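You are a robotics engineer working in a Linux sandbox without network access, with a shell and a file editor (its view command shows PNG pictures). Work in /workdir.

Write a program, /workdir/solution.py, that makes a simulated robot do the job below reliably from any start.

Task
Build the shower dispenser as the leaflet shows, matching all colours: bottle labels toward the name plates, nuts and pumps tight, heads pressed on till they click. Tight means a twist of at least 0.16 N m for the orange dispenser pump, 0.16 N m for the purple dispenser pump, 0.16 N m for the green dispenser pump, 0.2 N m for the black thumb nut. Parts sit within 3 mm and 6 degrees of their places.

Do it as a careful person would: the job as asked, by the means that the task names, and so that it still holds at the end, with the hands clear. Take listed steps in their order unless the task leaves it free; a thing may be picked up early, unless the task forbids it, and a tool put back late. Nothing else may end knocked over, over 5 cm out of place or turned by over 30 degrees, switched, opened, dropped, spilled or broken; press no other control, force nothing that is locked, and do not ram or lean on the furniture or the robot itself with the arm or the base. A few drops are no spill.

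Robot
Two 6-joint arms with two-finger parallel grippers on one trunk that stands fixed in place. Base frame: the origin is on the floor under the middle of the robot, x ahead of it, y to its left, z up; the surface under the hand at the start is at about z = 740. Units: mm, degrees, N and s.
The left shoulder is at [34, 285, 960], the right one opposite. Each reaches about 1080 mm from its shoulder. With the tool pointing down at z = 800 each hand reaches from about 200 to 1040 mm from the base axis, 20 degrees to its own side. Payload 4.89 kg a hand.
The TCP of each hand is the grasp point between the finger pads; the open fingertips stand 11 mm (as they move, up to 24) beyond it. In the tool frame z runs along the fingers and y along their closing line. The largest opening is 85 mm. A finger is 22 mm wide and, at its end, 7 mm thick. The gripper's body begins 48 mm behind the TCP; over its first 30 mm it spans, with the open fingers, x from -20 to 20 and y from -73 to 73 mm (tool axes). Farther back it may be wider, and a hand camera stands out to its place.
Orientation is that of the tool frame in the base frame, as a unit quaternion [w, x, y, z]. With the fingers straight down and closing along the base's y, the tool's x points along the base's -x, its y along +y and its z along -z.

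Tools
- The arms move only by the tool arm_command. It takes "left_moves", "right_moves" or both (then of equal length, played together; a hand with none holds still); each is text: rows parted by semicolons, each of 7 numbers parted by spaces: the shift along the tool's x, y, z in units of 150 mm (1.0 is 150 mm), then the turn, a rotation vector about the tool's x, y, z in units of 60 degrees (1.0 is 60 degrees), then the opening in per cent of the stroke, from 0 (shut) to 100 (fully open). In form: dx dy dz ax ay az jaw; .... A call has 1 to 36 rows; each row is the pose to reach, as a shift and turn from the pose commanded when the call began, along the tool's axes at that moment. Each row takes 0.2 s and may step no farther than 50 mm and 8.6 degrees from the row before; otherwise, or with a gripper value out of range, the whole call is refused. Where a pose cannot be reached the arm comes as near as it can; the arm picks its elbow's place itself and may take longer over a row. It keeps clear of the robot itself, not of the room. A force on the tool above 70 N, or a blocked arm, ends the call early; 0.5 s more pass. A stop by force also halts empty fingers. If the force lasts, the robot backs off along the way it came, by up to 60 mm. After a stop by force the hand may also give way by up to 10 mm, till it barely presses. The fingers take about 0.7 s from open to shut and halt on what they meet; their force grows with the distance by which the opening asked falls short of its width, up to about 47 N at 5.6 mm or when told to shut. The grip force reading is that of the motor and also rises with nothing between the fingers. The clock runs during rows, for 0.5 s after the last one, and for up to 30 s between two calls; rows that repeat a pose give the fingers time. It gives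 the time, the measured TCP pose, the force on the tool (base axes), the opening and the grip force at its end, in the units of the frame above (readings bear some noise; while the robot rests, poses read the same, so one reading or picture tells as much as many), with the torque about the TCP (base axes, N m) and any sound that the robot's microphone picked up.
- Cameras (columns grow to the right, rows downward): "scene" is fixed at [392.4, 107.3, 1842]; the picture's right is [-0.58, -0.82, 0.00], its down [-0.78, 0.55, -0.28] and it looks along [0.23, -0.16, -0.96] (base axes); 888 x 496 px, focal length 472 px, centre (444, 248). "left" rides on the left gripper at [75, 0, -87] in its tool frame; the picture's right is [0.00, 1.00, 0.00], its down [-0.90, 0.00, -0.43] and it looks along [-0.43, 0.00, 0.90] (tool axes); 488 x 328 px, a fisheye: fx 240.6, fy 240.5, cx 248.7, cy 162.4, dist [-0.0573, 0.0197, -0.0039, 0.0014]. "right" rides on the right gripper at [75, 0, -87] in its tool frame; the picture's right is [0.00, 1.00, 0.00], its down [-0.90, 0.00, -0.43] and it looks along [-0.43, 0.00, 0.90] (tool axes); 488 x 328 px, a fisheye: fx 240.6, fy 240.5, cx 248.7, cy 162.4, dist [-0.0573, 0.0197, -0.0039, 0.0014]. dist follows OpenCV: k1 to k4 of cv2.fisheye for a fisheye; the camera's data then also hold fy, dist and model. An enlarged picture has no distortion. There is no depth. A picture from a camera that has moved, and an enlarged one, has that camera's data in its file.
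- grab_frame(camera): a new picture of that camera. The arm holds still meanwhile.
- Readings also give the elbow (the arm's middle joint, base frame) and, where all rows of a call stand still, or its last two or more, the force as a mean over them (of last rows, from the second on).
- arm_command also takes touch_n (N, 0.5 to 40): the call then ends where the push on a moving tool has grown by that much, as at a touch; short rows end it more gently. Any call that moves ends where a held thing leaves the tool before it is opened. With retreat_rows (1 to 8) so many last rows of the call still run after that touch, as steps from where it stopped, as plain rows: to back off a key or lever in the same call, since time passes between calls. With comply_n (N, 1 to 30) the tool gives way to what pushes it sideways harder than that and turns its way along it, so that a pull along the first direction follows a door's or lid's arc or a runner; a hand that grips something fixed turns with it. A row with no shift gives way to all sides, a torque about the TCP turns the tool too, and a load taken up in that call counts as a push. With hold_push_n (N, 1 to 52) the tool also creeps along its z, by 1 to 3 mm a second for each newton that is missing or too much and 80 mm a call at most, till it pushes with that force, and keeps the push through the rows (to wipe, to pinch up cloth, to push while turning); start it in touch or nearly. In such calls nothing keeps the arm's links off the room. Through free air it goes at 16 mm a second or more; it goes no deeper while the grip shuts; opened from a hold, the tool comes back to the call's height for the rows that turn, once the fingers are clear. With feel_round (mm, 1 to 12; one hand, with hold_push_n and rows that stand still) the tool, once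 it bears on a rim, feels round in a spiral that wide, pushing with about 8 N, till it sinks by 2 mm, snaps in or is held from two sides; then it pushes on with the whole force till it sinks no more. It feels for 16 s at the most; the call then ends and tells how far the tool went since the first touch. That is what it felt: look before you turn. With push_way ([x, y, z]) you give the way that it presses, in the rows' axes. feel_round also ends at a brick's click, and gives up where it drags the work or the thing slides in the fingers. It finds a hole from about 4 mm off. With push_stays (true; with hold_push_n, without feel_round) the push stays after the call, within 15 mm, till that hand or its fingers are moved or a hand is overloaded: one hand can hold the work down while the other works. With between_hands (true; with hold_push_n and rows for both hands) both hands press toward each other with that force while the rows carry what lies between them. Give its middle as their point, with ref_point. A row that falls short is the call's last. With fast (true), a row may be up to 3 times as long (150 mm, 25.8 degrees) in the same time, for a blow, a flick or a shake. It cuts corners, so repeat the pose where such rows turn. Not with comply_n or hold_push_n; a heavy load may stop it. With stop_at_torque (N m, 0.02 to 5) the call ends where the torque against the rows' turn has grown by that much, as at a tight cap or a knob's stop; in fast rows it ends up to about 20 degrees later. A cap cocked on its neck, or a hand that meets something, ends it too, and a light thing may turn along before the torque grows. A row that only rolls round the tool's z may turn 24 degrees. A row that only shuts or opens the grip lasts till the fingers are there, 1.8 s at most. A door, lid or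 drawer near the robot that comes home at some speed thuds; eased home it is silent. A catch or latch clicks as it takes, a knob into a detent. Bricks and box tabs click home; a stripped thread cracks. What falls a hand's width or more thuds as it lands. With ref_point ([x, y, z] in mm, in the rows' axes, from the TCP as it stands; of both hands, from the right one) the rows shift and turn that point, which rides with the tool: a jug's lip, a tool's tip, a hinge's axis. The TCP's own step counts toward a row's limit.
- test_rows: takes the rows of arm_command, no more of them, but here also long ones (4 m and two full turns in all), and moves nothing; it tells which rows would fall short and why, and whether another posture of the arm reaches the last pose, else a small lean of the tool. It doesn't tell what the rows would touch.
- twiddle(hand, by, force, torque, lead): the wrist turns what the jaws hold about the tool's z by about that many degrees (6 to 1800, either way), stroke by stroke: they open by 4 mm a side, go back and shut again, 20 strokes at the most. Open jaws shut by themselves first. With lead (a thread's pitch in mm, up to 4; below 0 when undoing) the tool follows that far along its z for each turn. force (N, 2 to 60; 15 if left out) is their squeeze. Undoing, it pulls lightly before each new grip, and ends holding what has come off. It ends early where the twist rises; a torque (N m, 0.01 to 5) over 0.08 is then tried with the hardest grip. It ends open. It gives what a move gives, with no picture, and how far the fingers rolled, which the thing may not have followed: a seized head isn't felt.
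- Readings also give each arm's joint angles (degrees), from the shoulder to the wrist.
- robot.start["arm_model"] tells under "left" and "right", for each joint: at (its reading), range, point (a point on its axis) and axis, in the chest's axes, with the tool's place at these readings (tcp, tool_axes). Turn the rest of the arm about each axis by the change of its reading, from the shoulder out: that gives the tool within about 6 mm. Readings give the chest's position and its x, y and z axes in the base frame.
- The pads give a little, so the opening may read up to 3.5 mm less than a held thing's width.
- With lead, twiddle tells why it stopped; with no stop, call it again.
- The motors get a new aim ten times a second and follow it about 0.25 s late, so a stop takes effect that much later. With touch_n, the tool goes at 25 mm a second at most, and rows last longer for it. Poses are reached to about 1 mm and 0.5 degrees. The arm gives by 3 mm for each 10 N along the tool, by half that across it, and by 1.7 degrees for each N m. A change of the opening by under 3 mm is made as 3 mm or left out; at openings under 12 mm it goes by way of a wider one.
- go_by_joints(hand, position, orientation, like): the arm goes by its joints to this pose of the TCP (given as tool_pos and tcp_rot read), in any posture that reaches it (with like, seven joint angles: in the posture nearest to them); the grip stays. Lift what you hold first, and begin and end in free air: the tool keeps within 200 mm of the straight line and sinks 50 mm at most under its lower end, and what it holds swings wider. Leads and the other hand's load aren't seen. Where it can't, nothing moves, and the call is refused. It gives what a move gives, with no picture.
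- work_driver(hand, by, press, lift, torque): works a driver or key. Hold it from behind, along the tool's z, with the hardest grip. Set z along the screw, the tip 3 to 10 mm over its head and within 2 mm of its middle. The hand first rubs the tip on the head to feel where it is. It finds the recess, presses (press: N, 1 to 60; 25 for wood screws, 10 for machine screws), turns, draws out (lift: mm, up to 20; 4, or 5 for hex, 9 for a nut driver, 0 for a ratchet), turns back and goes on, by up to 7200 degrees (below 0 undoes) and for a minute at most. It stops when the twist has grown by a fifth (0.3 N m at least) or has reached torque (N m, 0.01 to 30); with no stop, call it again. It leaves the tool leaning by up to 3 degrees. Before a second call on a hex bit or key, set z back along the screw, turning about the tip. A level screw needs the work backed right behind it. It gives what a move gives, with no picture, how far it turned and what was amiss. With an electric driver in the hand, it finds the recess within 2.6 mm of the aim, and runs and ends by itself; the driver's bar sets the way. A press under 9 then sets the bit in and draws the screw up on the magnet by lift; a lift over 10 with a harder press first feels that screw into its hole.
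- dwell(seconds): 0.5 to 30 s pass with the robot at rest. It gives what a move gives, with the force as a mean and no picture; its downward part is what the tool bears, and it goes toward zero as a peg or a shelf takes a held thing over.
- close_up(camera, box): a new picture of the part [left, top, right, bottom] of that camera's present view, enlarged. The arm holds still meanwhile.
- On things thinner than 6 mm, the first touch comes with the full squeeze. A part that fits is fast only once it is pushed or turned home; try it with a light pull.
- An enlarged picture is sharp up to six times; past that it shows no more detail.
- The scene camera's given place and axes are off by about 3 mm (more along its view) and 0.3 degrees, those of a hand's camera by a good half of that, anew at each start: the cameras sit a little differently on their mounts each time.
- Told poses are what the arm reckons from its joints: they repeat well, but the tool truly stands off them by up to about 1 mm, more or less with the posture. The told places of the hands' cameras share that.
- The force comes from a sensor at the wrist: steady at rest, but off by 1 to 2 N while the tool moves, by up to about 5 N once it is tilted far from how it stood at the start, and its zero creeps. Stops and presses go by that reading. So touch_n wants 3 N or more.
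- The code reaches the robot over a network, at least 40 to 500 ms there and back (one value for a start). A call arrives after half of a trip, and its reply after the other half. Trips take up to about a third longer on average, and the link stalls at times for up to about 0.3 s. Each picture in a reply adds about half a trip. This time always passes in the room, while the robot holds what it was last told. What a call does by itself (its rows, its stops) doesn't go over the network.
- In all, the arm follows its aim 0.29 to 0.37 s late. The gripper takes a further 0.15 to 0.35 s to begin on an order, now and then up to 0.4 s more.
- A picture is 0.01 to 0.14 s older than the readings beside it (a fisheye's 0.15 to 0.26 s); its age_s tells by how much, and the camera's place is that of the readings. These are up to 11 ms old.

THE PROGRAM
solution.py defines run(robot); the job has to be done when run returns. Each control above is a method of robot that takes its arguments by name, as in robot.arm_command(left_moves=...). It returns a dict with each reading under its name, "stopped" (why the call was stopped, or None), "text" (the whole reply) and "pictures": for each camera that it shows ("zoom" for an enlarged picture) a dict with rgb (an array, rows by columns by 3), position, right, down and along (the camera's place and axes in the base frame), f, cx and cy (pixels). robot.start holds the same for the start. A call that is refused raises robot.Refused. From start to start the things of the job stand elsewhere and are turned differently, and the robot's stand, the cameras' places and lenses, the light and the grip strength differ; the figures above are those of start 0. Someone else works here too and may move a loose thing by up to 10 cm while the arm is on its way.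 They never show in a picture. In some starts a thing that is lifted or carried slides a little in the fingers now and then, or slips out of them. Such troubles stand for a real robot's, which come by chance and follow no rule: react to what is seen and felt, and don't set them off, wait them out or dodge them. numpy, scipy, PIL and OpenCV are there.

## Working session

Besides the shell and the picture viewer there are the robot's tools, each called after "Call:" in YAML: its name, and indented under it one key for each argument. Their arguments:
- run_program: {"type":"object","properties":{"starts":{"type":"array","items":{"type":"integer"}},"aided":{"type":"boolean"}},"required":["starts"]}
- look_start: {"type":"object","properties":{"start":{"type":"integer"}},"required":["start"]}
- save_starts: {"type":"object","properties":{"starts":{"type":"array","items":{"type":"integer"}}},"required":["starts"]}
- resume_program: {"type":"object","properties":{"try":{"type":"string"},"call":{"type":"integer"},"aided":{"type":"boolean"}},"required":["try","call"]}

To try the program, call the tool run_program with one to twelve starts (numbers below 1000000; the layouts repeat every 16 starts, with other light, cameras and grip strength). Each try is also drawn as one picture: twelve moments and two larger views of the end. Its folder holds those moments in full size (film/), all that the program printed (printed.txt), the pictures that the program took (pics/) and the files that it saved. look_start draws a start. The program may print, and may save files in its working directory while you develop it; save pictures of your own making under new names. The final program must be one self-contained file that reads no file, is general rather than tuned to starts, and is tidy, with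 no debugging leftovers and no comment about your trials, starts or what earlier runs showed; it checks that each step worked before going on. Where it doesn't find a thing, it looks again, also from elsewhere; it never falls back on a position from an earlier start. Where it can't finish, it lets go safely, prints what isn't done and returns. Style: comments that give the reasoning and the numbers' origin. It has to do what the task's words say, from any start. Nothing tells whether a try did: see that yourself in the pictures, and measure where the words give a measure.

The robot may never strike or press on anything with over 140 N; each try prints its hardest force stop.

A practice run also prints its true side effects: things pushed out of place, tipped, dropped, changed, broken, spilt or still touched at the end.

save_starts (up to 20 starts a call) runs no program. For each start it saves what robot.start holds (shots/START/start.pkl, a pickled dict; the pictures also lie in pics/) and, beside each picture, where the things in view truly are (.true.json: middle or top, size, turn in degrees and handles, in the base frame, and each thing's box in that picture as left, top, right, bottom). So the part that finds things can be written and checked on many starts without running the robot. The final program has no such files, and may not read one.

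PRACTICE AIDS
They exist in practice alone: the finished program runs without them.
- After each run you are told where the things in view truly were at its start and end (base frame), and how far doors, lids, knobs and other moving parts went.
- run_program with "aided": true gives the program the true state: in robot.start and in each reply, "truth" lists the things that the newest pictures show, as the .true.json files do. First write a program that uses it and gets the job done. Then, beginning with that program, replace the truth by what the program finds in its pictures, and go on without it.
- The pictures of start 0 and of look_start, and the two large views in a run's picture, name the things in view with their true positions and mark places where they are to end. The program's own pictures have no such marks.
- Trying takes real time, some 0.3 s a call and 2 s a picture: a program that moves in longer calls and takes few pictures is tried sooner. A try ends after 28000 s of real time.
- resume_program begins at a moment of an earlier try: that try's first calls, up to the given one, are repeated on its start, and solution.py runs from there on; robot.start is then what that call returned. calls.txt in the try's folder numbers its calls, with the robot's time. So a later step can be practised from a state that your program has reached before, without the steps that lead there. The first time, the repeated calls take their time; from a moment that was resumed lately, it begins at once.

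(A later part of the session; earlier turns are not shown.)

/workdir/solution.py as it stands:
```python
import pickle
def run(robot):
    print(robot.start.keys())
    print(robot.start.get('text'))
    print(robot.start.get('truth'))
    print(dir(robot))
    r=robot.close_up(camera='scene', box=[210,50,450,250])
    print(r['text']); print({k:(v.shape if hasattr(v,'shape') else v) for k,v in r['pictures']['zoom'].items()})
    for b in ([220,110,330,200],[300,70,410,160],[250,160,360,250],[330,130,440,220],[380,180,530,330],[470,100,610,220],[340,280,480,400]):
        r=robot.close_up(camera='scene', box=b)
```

View /tmp/m0.png

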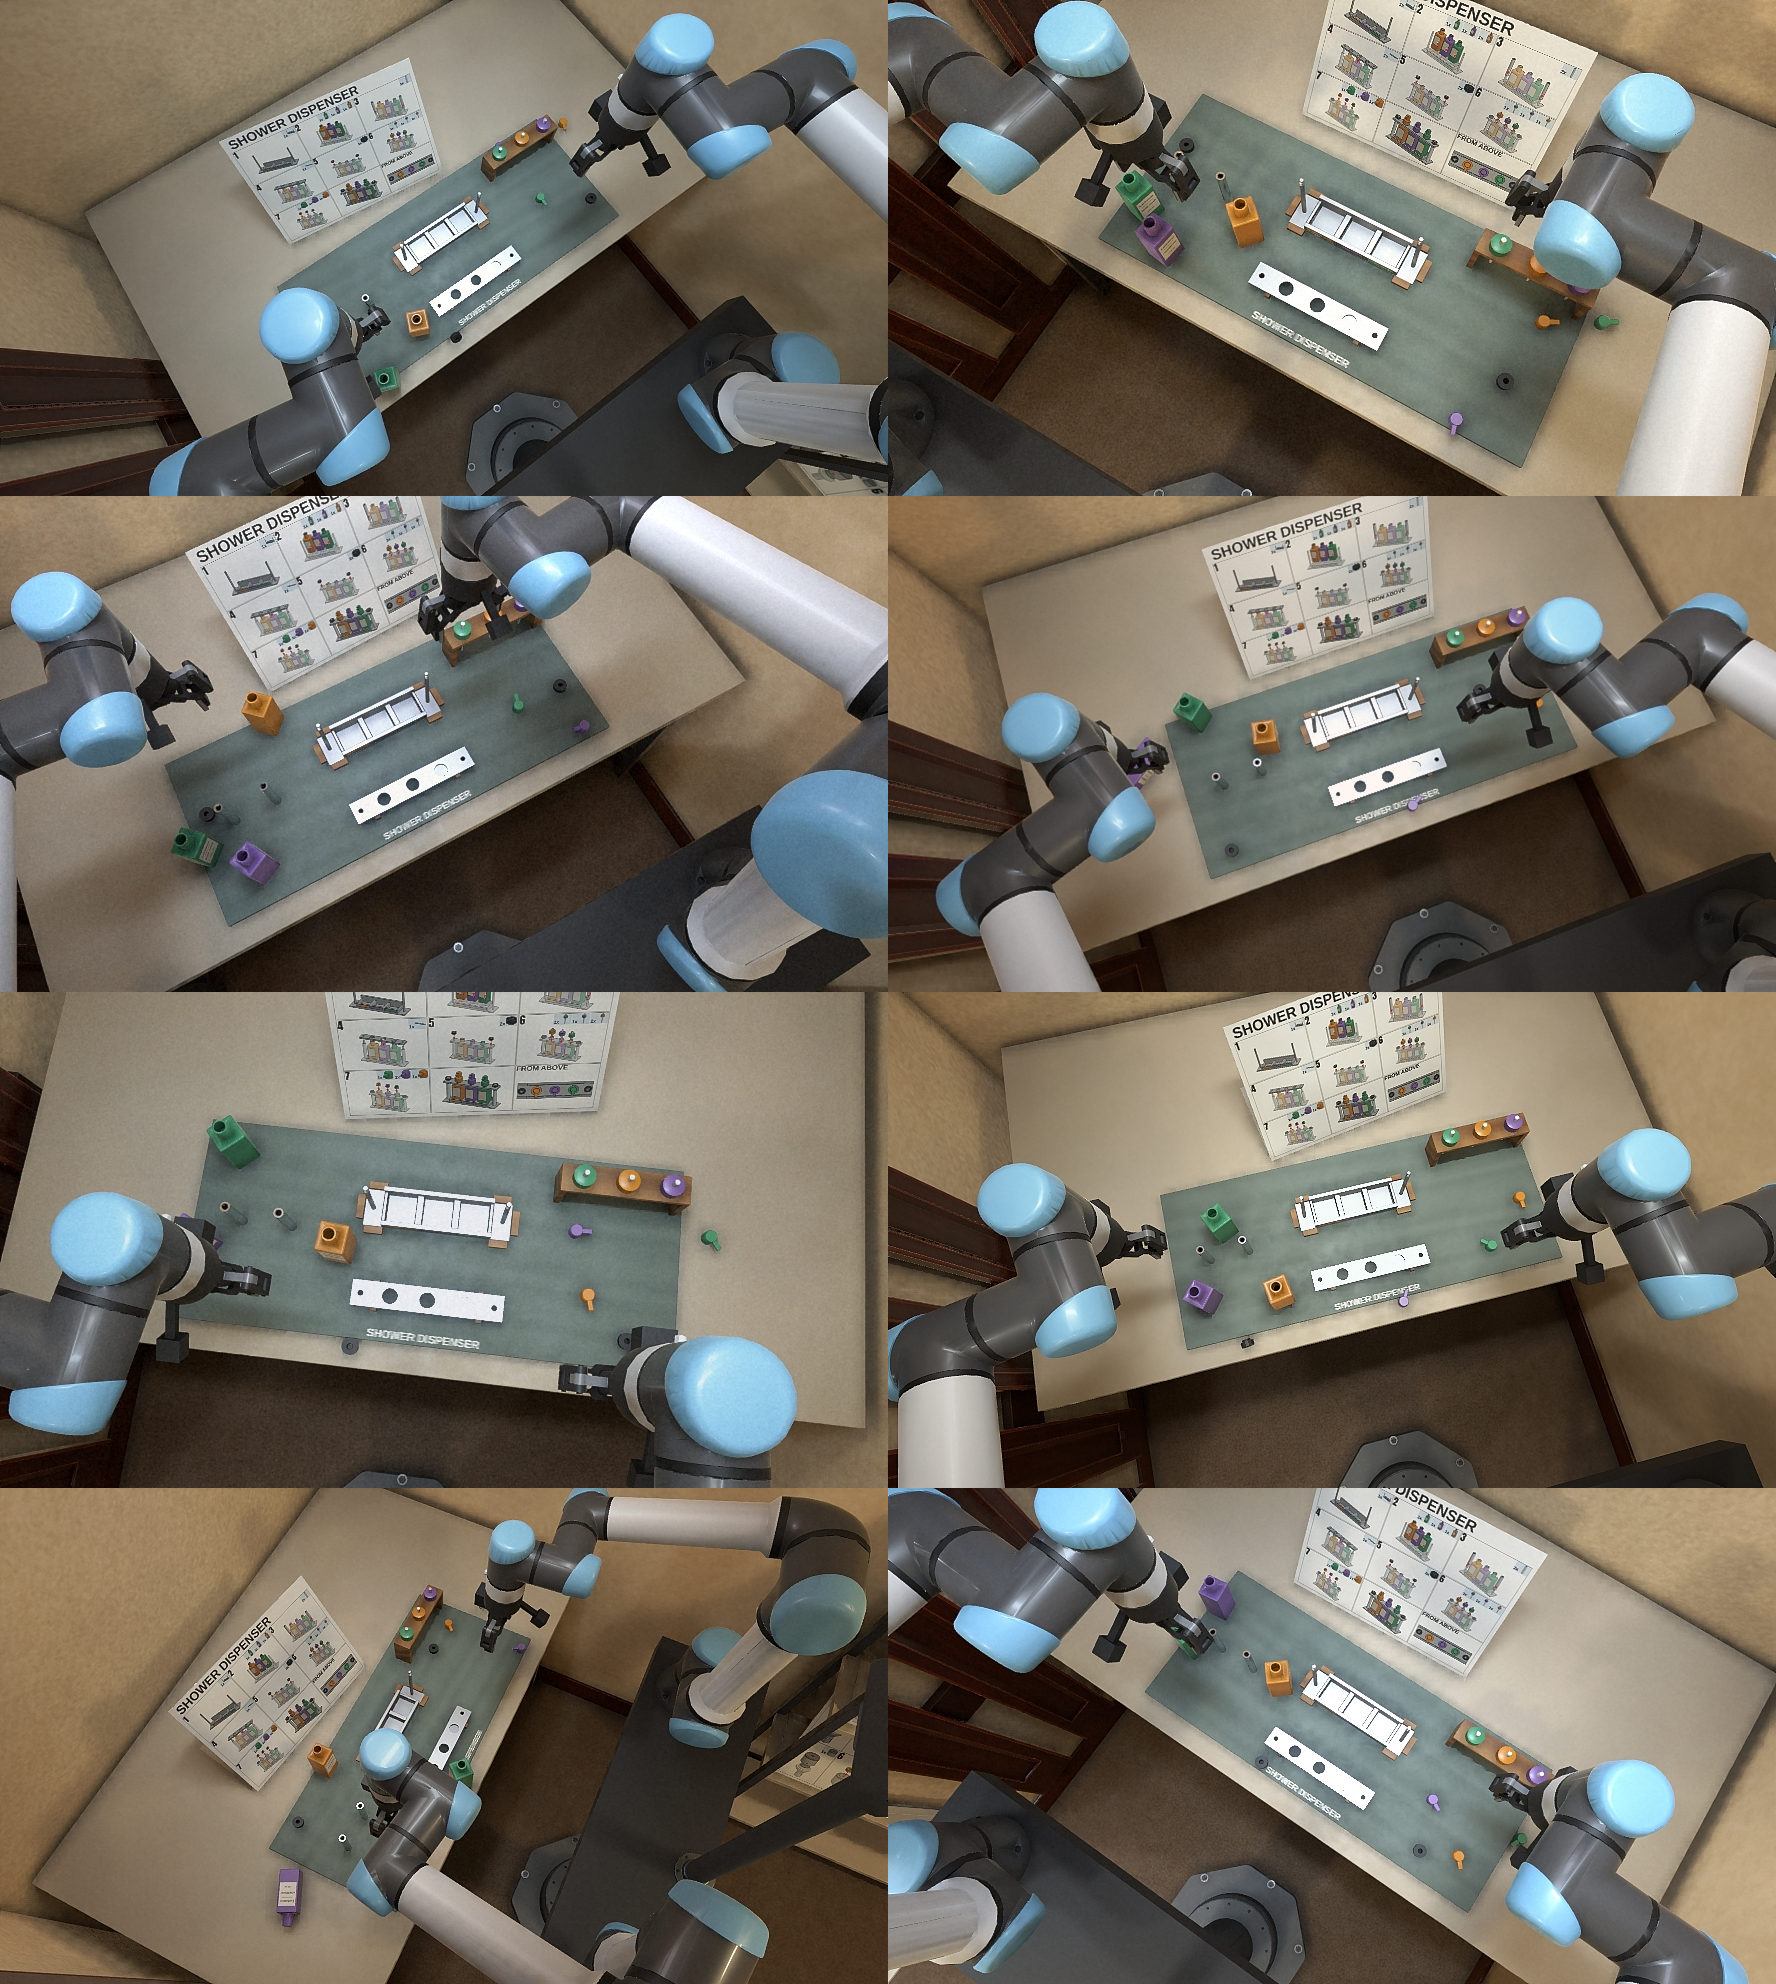

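View /tmp/m1.png

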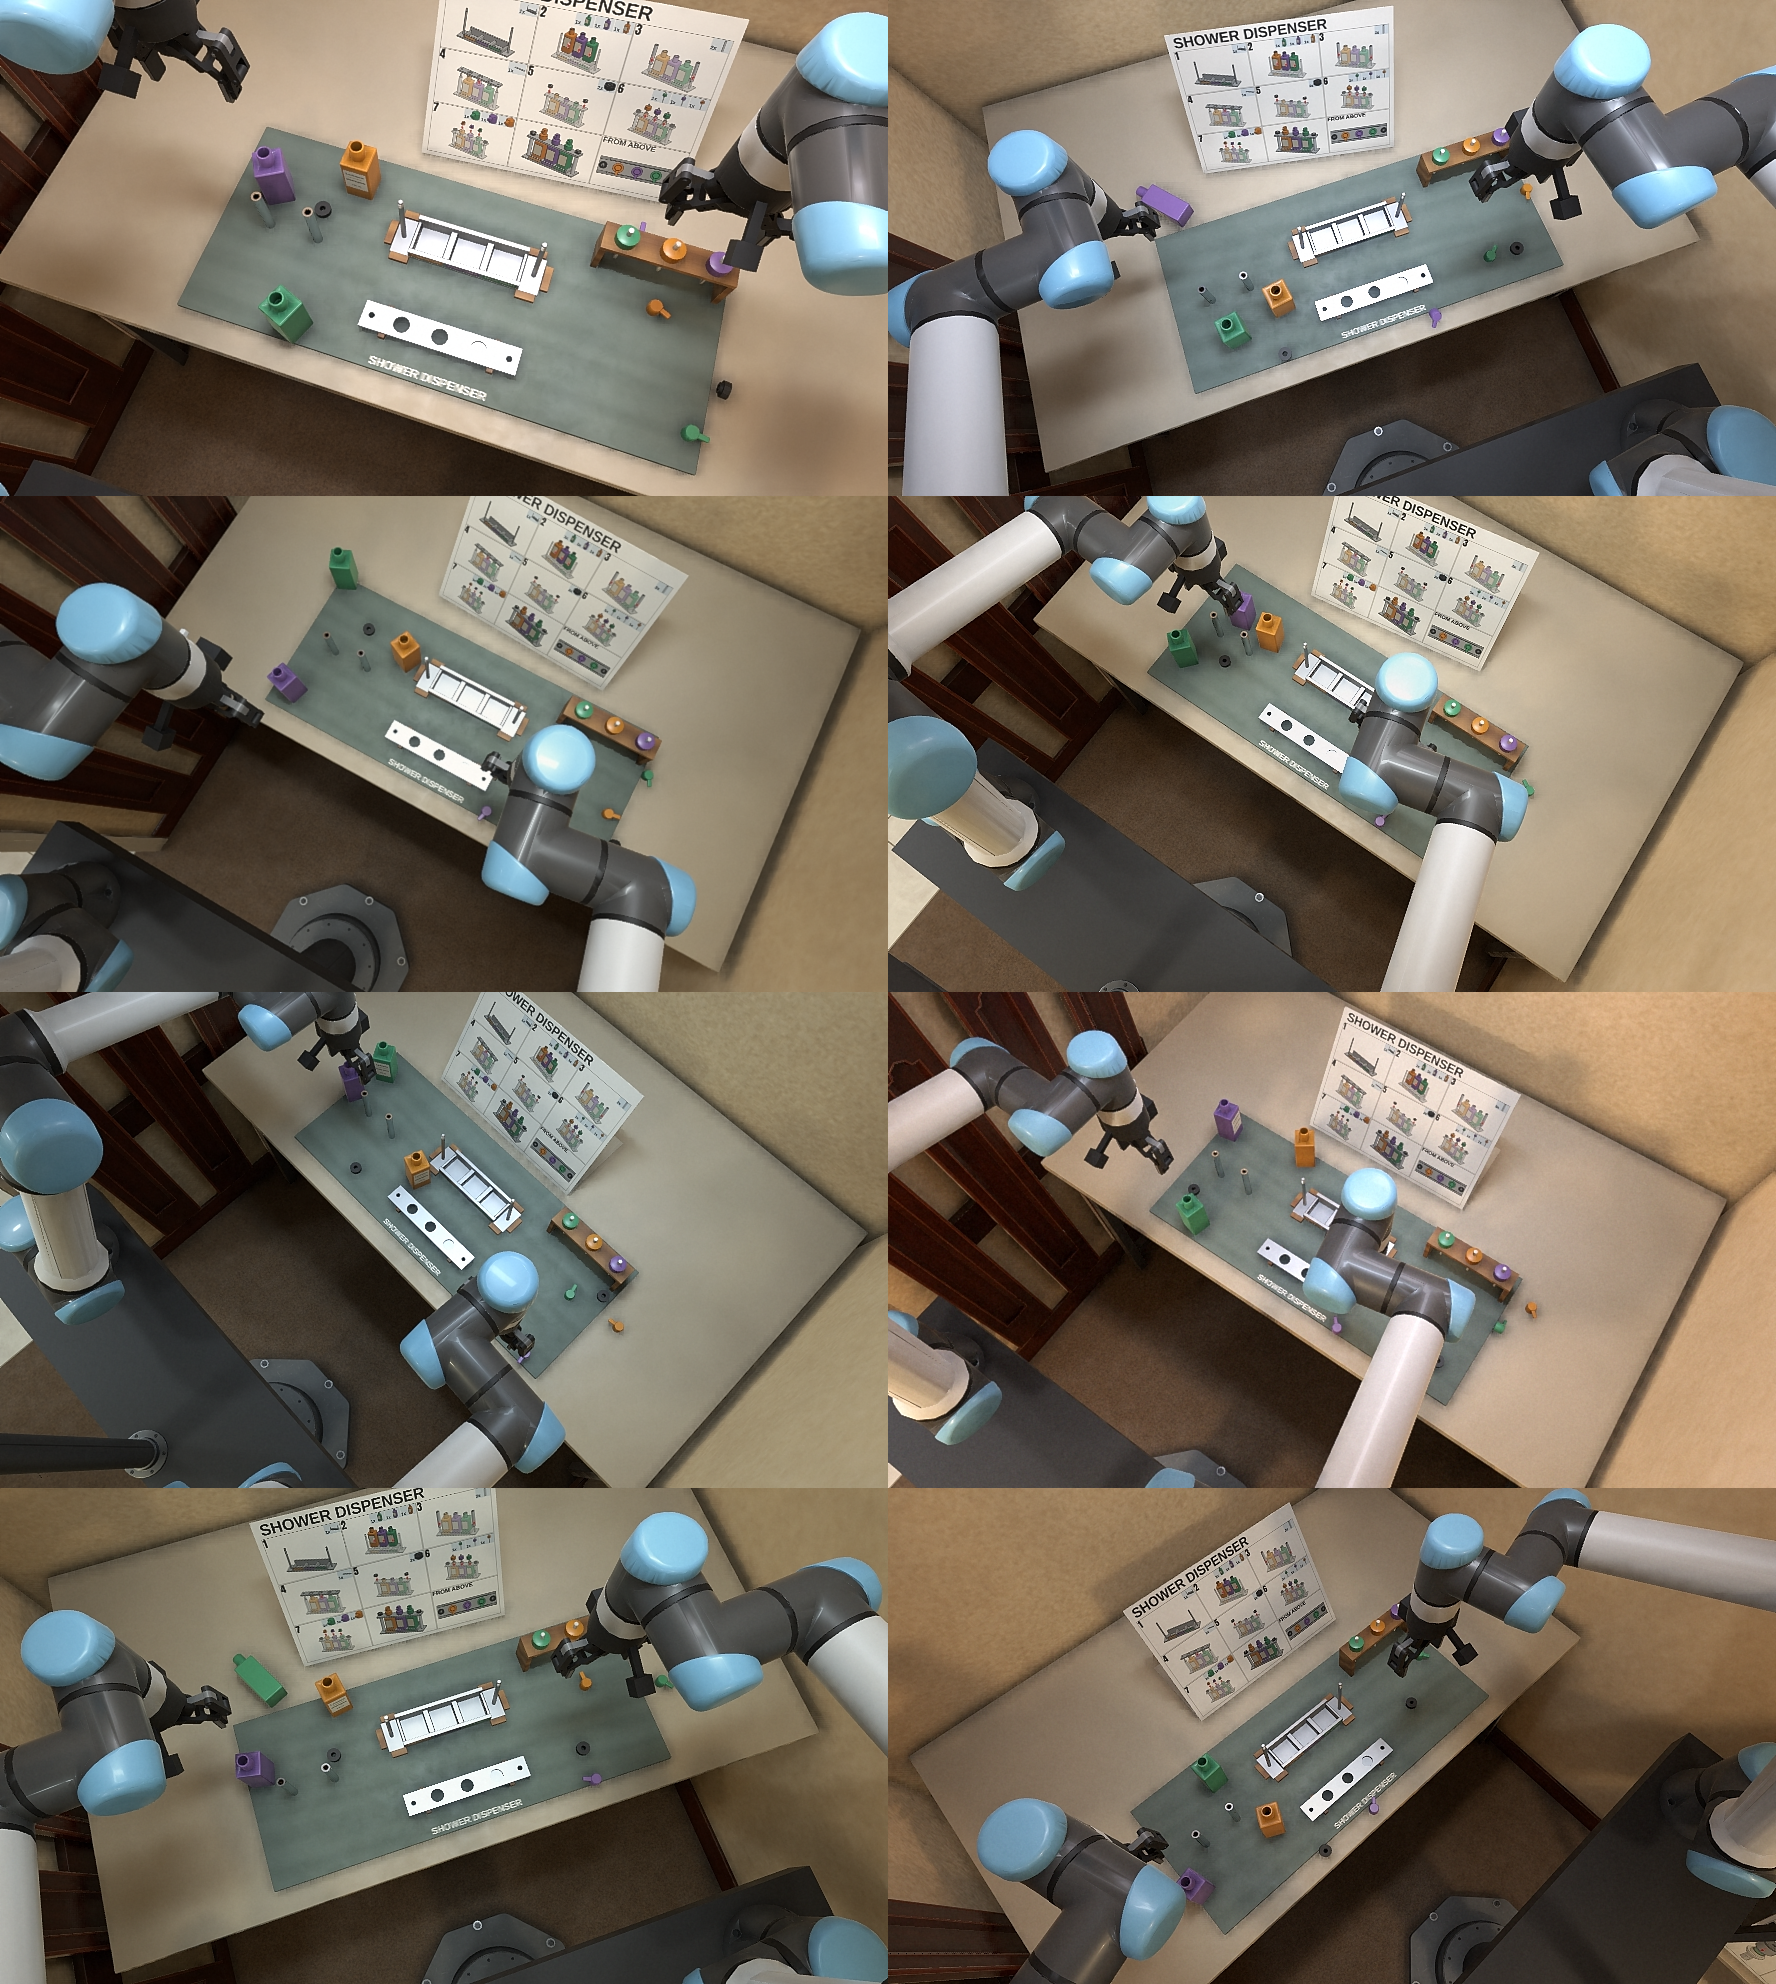

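```bash
cd /workdir; python3 - <<'E'
import pickle,pprint
st=pickle.load(open('shots/0/start.pkl','rb'))
pprint.pprint(st['arm_model'],width=200,compact=True)
for s in range(16):
    st=pickle.load(open(f'shots/{s}/start.pkl','rb'))
    p=st['pictures']['left'];q=st['pictures']['right']
    print(s,p['f'],p['cx'],p['cy'],p['rgb'].shape,p.get('dist'),q['f'],st['left_tcp_rot'],st['left_joint angles'],st['right_joint angles'])
E
```

```text
{'left': {'at': [10.97, 1.85, 0.0, 97.18, 98.99, 90.0, 10.96],
          'axis': [[0.0, 0.0, -1.0], [0.1903, 0.9817, 0.0], [0.0, 0.0, 0.0], [0.1903, 0.9817, 0.0], [-0.1903, -0.9817, 0.0], [0.9817, -0.1903, -0.0006], [0.0006, -0.0002, 1.0]],
          'point': [[60.0, 420.0, 0.0], [33.7, 284.5, 0.0], [33.7, 284.5, 0.0], [72.1, 410.5, 424.8], [452.2, 336.9, 363.3], [428.0, 212.2, 363.3], [526.1, 193.2, 263.2]],
          'range': [[-170.0, 170.0], [-95.0, 112.0], [0.0, 0.0], [2.0, 164.0], [-66.0, 273.0], [-170.0, 170.0], [-175.0, 175.0]],
          'slides': [False, False, False, False, False, False, False],
          'tcp': [526.1, 193.2, 121.2],
          'tool_axes': [[-1.0, 0.0001, 0.0006], [0.0001, 1.0, 0.0002], [-0.0006, 0.0002, -1.0]]},
 'right': {'at': [-6.0, -1.81, 0.0, 98.4, 96.62, 90.02, -6.0],
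           'axis': [[0.0, 0.0, 1.0], [0.1045, 0.9945, 0.0], [0.0, 0.0, 0.0], [0.1045, 0.9945, 0.0], [-0.1045, -0.9945, 0.0], [-0.9945, 0.1045, -0.0005], [0.0005, -0.0003, -1.0]],
           'point': [[60.0, -420.0, 0.0], [74.4, -282.8, 0.0], [74.4, -282.8, 0.0], [47.4, -411.6, 424.8], [434.7, -452.3, 379.8], [448.0, -326.0, 379.8], [547.5, -336.5, 279.9]],
           'range': [[-170.0, 170.0], [-95.0, 112.0], [0.0, 0.0], [2.0, 164.0], [-66.0, 273.0], [-170.0, 170.0], [-175.0, 175.0]],
           'slides': [False, False, False, False, False, False, False],
           'tcp': [547.5, -336.6, 137.8],
           'tool_axes': [[-1.0, 0.0, -0.0005], [0.0, 1.0, -0.0003], [0.0005, -0.0003, -1.0]]}}
0 240.6 248.7 162.4 (328, 488, 3) [-0.0573  0.0197 -0.0039  0.0014] 240.6 [0.0, 0.0, 1.0, 0.0] [11.0, 1.8, 0.0, 97.2, 99.0, 90.0, 11.0] [-6.0, -1.8, 0.0, 98.4, 96.6, 90.0, -6.0]
1 240.6 248.7 162.4 (328, 488, 3) [-0.0573  0.0197 -0.0039  0.0014] 240.6 [0.0, 0.0, 1.0, 0.0] [11.0, 3.8, 0.0, 104.2, 108.0, 90.0, 11.0] [-1.2, 22.9, 0.0, 81.0, 103.9, 90.0, -1.2]
2 240.6 248.7 162.4 (328, 488, 3) [-0.0573  0.0197 -0.0039  0.0014] 240.6 [0.0, 0.0, 1.0, 0.0] [3.9, 20.7, 0.0, 84.9, 105.6, 90.0, 3.9] [8.8, 12.0, 0.0, 92.3, 104.4, 90.0, 8.8]
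3 240.6 248.7 162.4 (328, 488, 3) [-0.0573  0.0197 -0.0039  0.0014] 240.6 [0.0, 0.0, 1.0, 0.0] [-18.9, 12.7, 0.0, 95.5, 108.1, 90.0, -18.9] [19.3, 12.8, 0.0, 95.2, 107.9, 89.9, 19.4]
4 240.6 248.7 162.4 (328, 488, 3) [-0.0573  0.0197 -0.0039  0.0014] 240.6 [0.0, 0.0, 1.0, 0.0] [9.1, 7.9, 0.0, 102.5, 110.5, 90.0, 9.1] [2.4, -6.7, 0.0, 105.0, 98.3, 90.0, 2.4]
5 240.6 248.7 162.4 (328, 488, 3) [-0.0573  0.0197 -0.0039  0.0014] 240.6 [0.0, 0.0, 1.0, 0.0] [-10.2, 20.4, 0.0, 85.1, 105.5, 90.0, -10.2] [6.4, 9.3, 0.0, 98.9, 108.2, 90.0, 6.4]
6 240.6 248.7 162.4 (328, 488, 3) [-0.0573  0.0197 -0.0039  0.0014] 240.6 [0.001, -0.001, 1.0, 0.0] [10.0, 2.0, 0.0, 103.7, 105.8, 90.0, 10.1] [6.1, -1.6, 0.0, 107.8, 106.2, 89.9, 6.2]
7 240.6 248.7 162.4 (328, 488, 3) [-0.0573  0.0197 -0.0039  0.0014] 240.6 [0.001, 0.001, 1.0, 0.0] [2.6, 1.9, 0.0, 95.9, 97.9, 90.0, 2.6] [-2.3, 13.8, 0.0, 95.5, 109.3, 90.0, -2.3]
8 240.6 248.7 162.4 (328, 488, 3) [-0.0573  0.0197 -0.0039  0.0014] 240.6 [0.0, 0.0, 1.0, 0.0] [-16.0, 4.1, 0.0, 92.9, 97.0, 90.0, -16.0] [11.9, 17.4, 0.0, 84.4, 101.8, 89.9, 11.9]
9 240.6 248.7 162.4 (328, 488, 3) [-0.0573  0.0197 -0.0039  0.0014] 240.6 [0.0, 0.0, 1.0, 0.0] [-5.9, 15.1, 0.0, 93.8, 108.9, 90.0, -5.9] [6.4, -3.2, 0.0, 99.3, 96.1, 89.9, 6.5]
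10 240.6 248.7 162.4 (328, 488, 3) [-0.0573  0.0197 -0.0039  0.0014] 240.6 [0.0, 0.0, 1.0, 0.0] [6.0, -3.5, 0.0, 99.2, 95.7, 90.0, 6.1] [8.1, 15.9, 0.0, 93.0, 108.9, 90.0, 8.1]
11 240.6 248.7 162.4 (328, 488, 3) [-0.0573  0.0197 -0.0039  0.0014] 240.6 [0.0, 0.0, 1.0, 0.0] [2.8, 9.0, 0.0, 95.4, 104.4, 90.0, 2.9] [13.7, 4.6, 0.0, 94.1, 98.7, 90.0, 13.7]
12 240.6 248.7 162.4 (328, 488, 3) [-0.0573  0.0197 -0.0039  0.0014] 240.6 [-0.001, 0.0, 1.0, 0.001] [2.7, 24.2, 0.0, 80.7, 104.8, 90.1, 2.6] [-3.2, -3.1, 0.0, 103.8, 100.6, 90.0, -3.2]
13 240.6 248.7 162.4 (328, 488, 3) [-0.0573  0.0197 -0.0039  0.0014] 240.6 [0.0, 0.0, 1.0, 0.0] [2.0, 4.9, 0.0, 97.9, 102.8, 90.0, 1.9] [10.3, 15.4, 0.0, 89.2, 104.7, 90.0, 10.4]
14 240.6 248.7 162.4 (328, 488, 3) [-0.0573  0.0197 -0.0039  0.0014] 240.6 [0.0, 0.0, 1.0, 0.0] [-4.9, 12.8, 0.0, 90.7, 103.4, 90.0, -4.9] [4.2, 3.5, 0.0, 100.0, 103.5, 90.0, 4.2]
15 240.6 248.7 162.4 (328, 488, 3) [-0.0573  0.0197 -0.0039  0.0014] 240.6 [0.0, 0.0, 1.0, 0.0] [-18.5, 9.6, 0.0, 93.3, 102.9, 90.0, -18.5] [14.9, 18.7, 0.0, 86.6, 105.2, 90.0, 15.0]
```

```bash
mkdir -p /workdir/dev && cd /workdir/dev && cat > x0.py <<'E'
import numpy as np, pickle, time
from scipy.spatial.transform import Rotation as Rot
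A=np.array
def quat2R(q): return Rot.from_quat([q[1],q[2],q[3],q[0]]).as_matrix()
def rz(a): return Rot.from_euler('z',a,degrees=True).as_matrix()
def rv(v): return Rot.from_rotvec(np.radians(v)).as_matrix()
DOWN=np.diag([-1.,1,-1])
def down(yaw=0,pitch=0): return rz(yaw)@rv([0,-pitch,0])@DOWN
class Bot:
    def __init__(s,robot):
        s.robot=robot; s.r=robot.start; s.jaw={'left':100,'right':100}; s.n=0
    def pose(s,h): return A(s.r[h+'_tool_pos'],float),quat2R(s.r[h+'_tcp_rot'])
    def call(s,name,**k):
        r=getattr(s.robot,name)(**k); s.n+=1
        if 'left_tool_pos' in r: s.r=r
        return r
    def say(s,h,tag=''):
        r=s.r
        print(s.n,tag,'t',r['clock'],r[h+'_tool_pos'],r[h+'_tcp_rot'],'F',r[h+'_ft_force'],'T',r[h+'_ft_torque'],'w',r[h+'_gripper_width'],r[h+'_finger_force'],'stop',r['stopped'])
    def go(s,h,p=None,R=None,jaw=None,step=45,astep=8,hold=0,**k):
        p0,R0=s.pose(h)
        p=p0 if p is None else A(p,float); R=R0 if R is None else R
        if jaw is not None: s.jaw[h]=jaw
        d=R0.T@(p-p0); w=np.degrees(Rot.from_matrix(R0.T@R).as_rotvec())
        n=int(max(1,np.ceil(np.linalg.norm(d)/step),np.ceil(np.linalg.norm(w)/astep)))
        if n+hold>36:
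            f=(36-hold)/n*.99
            s.go(h,p0+f*(p-p0),R0@rv(w*f),step=step,astep=astep,**k)
            if s.r['stopped']: return s.r
            return s.go(h,p,R,step=step,astep=astep,hold=hold,**k)
        rows=[np.r_[d/150*i/n,w/60*i/n,s.jaw[h]] for i in range(1,n+1)]
        rows+=[rows[-1]]*hold
        r=s.call('arm_command',**{h+'_moves':';'.join(' '.join('%.5f'%x for x in q) for q in rows)},**k)
        s.say(h,'go')
        return r
    def zoom(s,h,P,size):
        c=s.call('grab_frame',camera=h)['pictures'][h]
        u,v=project(c,A(P,float)[None])[0]
        d=np.linalg.norm(A(P)-c['position']); w=size/d*c['f']/2; 
        b=[max(0,u-w),max(0,v-w*.67),min(487,u+w),min(327,v+w*.67)]
        r=s.call('close_up',camera=h,box=[int(x) for x in b]); print(s.n,'zoom',b,r['text'][:300].replace('\n',' '))
        return r['pictures']['zoom']
def project(c,P):
    Q=(P-c['position'])@A([c['right'],c['down'],c['along']]).T
    if c.get('model')=='fisheye':
        r=np.hypot(Q[:,0],Q[:,1])+1e-9; t=np.arctan2(r,Q[:,2]); k=c['dist']
        td=t*(1+k[0]*t**2+k[1]*t**4+k[2]*t**6+k[3]*t**8)
        return np.c_[c['cx']+c['f']*td*Q[:,0]/r,c['cy']+c['fy']*td*Q[:,1]/r]
    return np.c_[c['cx']+c['f']*Q[:,0]/Q[:,2],c['cy']+c['f']*Q[:,1]/Q[:,2]]
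E
cat > e1.py <<'E'
def run(robot):
    b=Bot(robot)
    r=b.go('right',[700,-130,1000],down(0,35))
    print(r['text']); print(r.keys())
    for P in ([950,-130,870],):
        b.zoom('right',P,420)
    b.go('right',[660,-90,900],down(0,15))
    b.zoom('right',[680,-90,780],300)
    b.zoom('right',[680,10,820],150)
    b.go('right',[560,-90,850],down(0,30))
    b.zoom('right',[680,-90,780],300)
    b.go('right',[560,-90,900],down(0,-20))
    b.zoom('right',[540,-90,780],300)
    b.go('right',[560,-370,900],down(0,0))
    b.go('right',[640,-370,860],down(0,30))
    b.zoom('right',[745,-370,820],240)
    b.go('right',[600,-344,820],down(0,0))
    b.zoom('right',[610,-344,758],70)
    b.go('right',[544,-446,820],down(0,0))
    b.zoom('right',[544,-446,756],70)
    b.go('left',[600,180,950],down(0,10))
    b.zoom('left',[635,180,800],220)
    b.zoom('left',[601,291,809],220)
E
cat x0.py e1.py > ../solution.py
```

```text
(no output)
```

Call:
run_program:
  starts: [0]

```text
start 0: the program ran to its end; ended at 17 s after 29 calls; force stops 0; side effects: none; picture: runs/003_start0/film.png
truly, at the start (base frame, mm): orange dispenser bottle middle [531.0, 77.0, 809.0], turned 67.0 degrees; purple dispenser bottle middle [601.0, 291.0, 809.0], turned 132.0 degrees; green dispenser bottle middle [471.0, 197.0, 809.0], turned -111.0 degrees; dispenser spacer tube middle [635.0, 220.0, 796.0], turned -90.0 degrees; dispenser spacer tube middle [635.0, 140.0, 796.0], turned -90.0 degrees; dispenser lock bar middle [540.0, -90.0, 765.0], turned -90.0 degrees; orange dispenser pump middle [745.0, -370.0, 809.0], turned -90.0 degrees; orange pump head middle [744.0, -524.0, 749.0], turned -120.0 degrees; purple dispenser pump middle [745.0, -436.0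, 809.0], turned -90.0 degrees; green dispenser pump middle [745.0, -304.0, 809.0], turned -90.0 degrees; green pump head middle [610.0, -344.0, 758.0], turned -95.0 degrees; black thumb nut middle [463.0, 23.0, 752.0], turned 31.0 degrees; black thumb nut middle [544.0, -446.0, 756.0], turned 134.0 degrees; dispenser parts board middle [635.0, -90.0, 782.0], turned -90.0 degrees; dispenser bracket middle [680.0, -90.0, 809.0], turned -90.0 degrees
truly, at the end (base frame, mm): orange dispenser bottle middle [531.0, 77.0, 809.0], turned 67.0 degrees; purple dispenser bottle middle [601.0, 291.0, 809.0], turned 132.0 degrees; green dispenser bottle middle [471.0, 197.0, 809.0], turned -111.0 degrees; dispenser spacer tube middle [635.0, 220.0, 796.0], turned -90.0 degrees; dispenser spacer tube middle [635.0, 140.0, 796.0], turned -90.0 degrees; dispenser lock bar middle [540.0, -90.0, 765.0], turned -90.0 degrees; orange dispenser pump middle [745.0, -370.0, 809.0], turned -90.0 degrees; orange pump head middle [744.0, -524.0, 749.0], turned -120.0 degrees; purple dispenser pump middle [745.0, -436.0, 809.0], turned -90.0 degrees; green dispenser pump middle [745.0, -304.0, 809.0], turned -90.0 degrees; green pump head middle [610.0, -344.0, 758.0], turned -95.0 degrees; black thumb nut middle [463.0, 23.0, 752.0], turned 31.0 degrees; black thumb nut middle [544.0, -446.0, 756.0], turned 134.0 degrees; dispenser bracket middle [680.0, -90.0, 809.0], turned -90.0 degrees; dispenser parts board middle [635.0, -90.0, 782.0], turned -90.0 degrees; dispenser leaflet middle [943.0, 2.0, 873.0], turned -97.0 degrees
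stop None
6 zoom [np.float64(81.65212193585171), np.float64(14.8645431266754), np.float64(415.3853798840251), np.float64(238.46582595195156)] 0.94 times; it has an f, cx and cy of its own
8 zoom [np.float64(280.6701192640592), np.float64(97.4154024612917), np.float64(453.5548640073774), np.float64(213.24818143931486)] 1.79 times; it has an f, cx and cy of its own
9 go t 5.3 [558.9, -90.4, 850.7] [0.26, 0.001, 0.966, 0.003] F [0.1, 0.0, 0.4] T [0.0, 0.07, 0.04] w 85.3 0.1 stop None
11 zoom [np.float64(106.89329942853996), np.float64(106.06810050959898), np.float64(390.4618488305689), np.float64(296.0590286089584)] 1.26 times; it has an f, cx and cy of its own
12 go t 7.6 [561.2, -90.3, 900.0] [-0.176, 0.0, 0.984, -0.002] F [0.7, -0.1, -0.5] T [0.02, 0.12, 0.0] w 85.3 0.1 stop None
14 zoom [np.float64(91.7688245418266), np.float64(55.68744825717613), np.float64(406.9329995900812), np.float64(266.8474455395067)] 1.15 times; it has an f, cx and cy of its own
15 go t 10.2 [560.6, -370.3, 900.0] [0.002, -0.001, 1.0, 0.004] F [-0.1, 0.2, 0.0] T [-0.06, -0.01, 0.02] w 85.3 0.0 stop None
16 go t 11.7 [640.2, -369.8, 859.0] [0.257, -0.002, 0.966, -0.005] F [0.1, -0.7, 0.5] T [0.06, 0.06, 0.09] w 85.3 0.1 stop None
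18 zoom [np.float64(121.91950313927713), np.float64(139.42943285053002), np.float64(375.7079762326935), np.float64(309.467709823119)] 1.41 times; it has an f, cx and cy of its own
19 go t 13.4 [599.7, -343.7, 820.8] [0.002, 0.0, 1.0, 0.001] F [0.7, 0.2, 0.6] T [-0.03, 0.09, 0.02] w 85.3 0.0 stop None
21 zoom [np.float64(199.4481791100087), np.float64(148.2247332442763), np.float64(296.7832850002271), np.float64(213.43925419072264)] 4.86 times; it has an f, cx and cy of its own
22 go t 15.0 [544.0, -446.0, 819.7] [0.003, 0.0, 1.0, 0.003] F [0.6, 0.1, -0.4] T [-0.04, 0.12, 0.02] w 85.3 0.1 stop None
24 zoom [np.float64(198.22967159577414), np.float64(133.35654607163698), np.float64(297.85812073822535), np.float64(200.10760699707933)] 4.80 times; it has an f, cx and cy of its own
25 go t 17.0 [599.7, 180.0, 950.9] [0.087, 0.0, 0.996, 0.001] F [-1.5, -0.2, 0.6] T [0.02, -0.2, 0.01] w 85.3 0.0 stop None
27 zoom [np.float64(144.22354836900377), np.float64(66.29266672681986), np.float64(350.93861737841075), np.float64(204.79176296312255)] 2.04 times; it has an f, cx and cy of its own
29 zoom [np.float64(251.43482533861493), np.float64(44.441160591733436), np.float64(456.9103704963636), np.float64(182.10977584742506)] 1.39 times; it has an f, cx and cy of its own
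```

```bash
cd /workdir; cat > dev/mont.py <<'E'
import sys,glob
from PIL import Image,ImageDraw
# usage: mont.py out cols scale files...
out,cols,sc=sys.argv[1],int(sys.argv[2]),float(sys.argv[3]); fs=sys.argv[4:]
ims=[Image.open(f).convert('RGB') for f in fs]
ims=[i.resize((int(i.width*sc),int(i.height*sc)),Image.LANCZOS) for i in ims]
w=max(i.width for i in ims);h=max(i.height for i in ims)
M=Image.new('RGB',(w*cols,h*((len(ims)+cols-1)//cols)))
for k,(i,f) in enumerate(zip(ims,fs)):
    ImageDraw.Draw(i).text((3,3),f.split('/')[-1],fill=(255,255,0))
    M.paste(i,((k%cols)*w,(k//cols)*h))
M.save(out)
E
head -c 1800 runs/003_start0/printed.txt; python3 dev/mont.py /tmp/a.png 3 1.2 runs/003_start0/pics/*zoom.png; cat runs/003_start0/pics/*zoom.json | head -3
```

```text
1 go t 2.1 [700.0, -129.9, 1000.6] [0.297, 0.0, 0.955, 0.0] F [-0.2, -0.5, 0.7] T [0.04, 0.04, 0.09] w 85.3 0.1 stop None
clock: 2.1
left_tool_pos: [526.2, 193.0, 1080.9]
left_tcp_rot: [0.0, 0.0, 1.0, 0.0]
left_ft_force: [-0.6, -0.4, 0.0]
left_ft_torque: [0.07, -0.09, 0.0]
left_gripper_width: 85.3
left_finger_force: 0.0
left_joint angles: [11.0, 1.9, 0.0, 97.2, 99.0, 90.0, 11.0]
left_elbow: [72.0, 411.0, 1385.1]
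right_tool_pos: [700.0, -129.9, 1000.6]
right_tcp_rot: [0.297, 0.0, 0.955, 0.0]
right_ft_force: [-0.2, -0.5, 0.7]
right_ft_torque: [0.04, 0.04, 0.09]
right_gripper_width: 85.3
right_finger_force: 0.1
right_joint angles: [16.7, 20.9, 0.0, 101.9, 156.3, 99.4, 13.9]
right_elbow: [203.0, -370.0, 1357.0]
right joints allow a turn about the tool's z of: [160.0, -180.0]
chest position: [-0.0, 0.0, 959.9]
chest axes: [[1.0, 0.0001, 0.0], [-0.0001, 1.0, -0.0001], [0.0, 0.0001, 1.0]]
dict_keys(['stopped', 'text', 'clock', 'left_tool_pos', 'left_tcp_rot', 'left_ft_force', 'left_ft_torque', 'left_gripper_width', 'left_finger_force', 'left_joint angles', 'left_elbow', 'right_tool_pos', 'right_tcp_rot', 'right_ft_force', 'right_ft_torque', 'right_gripper_width', 'right_finger_force', 'right_joint angles', 'right_elbow', "right joints allow a turn about the tool's z of", 'chest position', 'chest axes', 'pictures'])
3 zoom [np.float64(121.10260239644047), np.float64(102.81681097048401), np.float64(376.5070127070989), np.float64(273.93776587862516)] 1.53 times; it has an f, cx and cy of its own
4 go t 3.6 [660.9, -89.6, 898.7] [0.135, 0.001, 0.991, -0.002] F [1.1, 0.2, 0.0] T [-0.03, 0.17, 0.03] w 85.3 0.1 stop None
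6 zoom [np.float64(81.65212193585171), np.float64(14.8645431266754), np.float64(415.3853798840251), np.float64(238.46582595195156)] 0.94 times; it has an f, cx and c{"position": [587.7, -129.4, 1028.9], "right": [0.0018, 1.0, -0.0002], "down": [0.4976, -0.0007, 0.8674], "along": [0.8674, -0.0017, -0.4976], "f": 368.8, "cx": 244.3, "cy": 191.6, "age_s": 0.192}{"position": [564.1, -88.9, 962.7], "right": [0.0043, 1.0, -0.0032], "down": [0.7557, -0.0011, 0.6549], "along": [0.6549, -0.0052, -0.7557], "f": 225.7, "cx": 245.6, "cy": 306.0, "age_s": 0.197}{"position": [564.2, -88.9, 962.7], "right": [0.0042, 1.0, -0.003], "down": [0.7558, -0.0012, 0.6547], "along": [0.6547, -0.005, -0.7558], "f": 430.7, "cx": -56.6, "cy": 264.7, "age_s": 0.175}{"position": [449.7, -90.2, 888.2], "right": [0.0019, 1.0, 0.0058], "down": [0.5649, -0.0058, 0.8252], "along": [0.8252, 0.0016, -0.5648], "f": 302.2, "cx": 245.4, "cy": 171.1, "age_s": 0.18}{"position": [520.6, -89.6, 1008.1], "right": [0.0008, 1.0, -0.0044], "down": [0.996, -0.0004, 0.0894], "along": [0.0894, -0.0044, -0.996], "f": 277.1, "cx": 244.3, "cy": 247.4, "age_s": 0.198}{"position": [530.8, -368.9, 897.0], "right": [0.0014, 0.9999, -0.0114], "down": [0.5675, 0.0086, 0.8233], "along": [0.8233, -0.0077, -0.5675], "f": 339.2, "cx": 245.6, "cy": 121.4, "age_s": 0.174}{"position": [523.5, -343.5, 907.8], "right": [0.0017, 1.0, 0.0011], "down": [0.9015, -0.0021, 0.4326], "along": [0.4326, 0.0003, -0.9015], "f": 1170.1, "cx": 250.1, "cy": 152.1, "age_s": 0.184}{"position": [467.9, -445.8, 907.0], "right": [0.0016, 1.0, 0.0023], "down": [0.9009, -0.0024, 0.4341], "along": [0.4341, 0.0014, -0.9009], "f": 1154.5, "cx": 250.0, "cy": 223.3, "age_s": 0.199}{"position": [510.5, 181.1, 1023.5], "right": [0.0008, 1.0, 0.0009], "down": [0.8138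, -0.0012, 0.5812], "along": [0.5812, 0.0004, -0.8138], "f": 491.3, "cx": 248.5, "cy": 311.8, "age_s": 0.24}{"position": [510.3, 181.0, 1023.6], "right": [0.0009, 1.0, 0.001], "down": [0.8136, -0.0012, 0.5815], "along": [0.5815, 0.0004, -0.8136], "f": 335.4, "cx": -3.4, "cy": 364.4, "age_s": 0.244}
```

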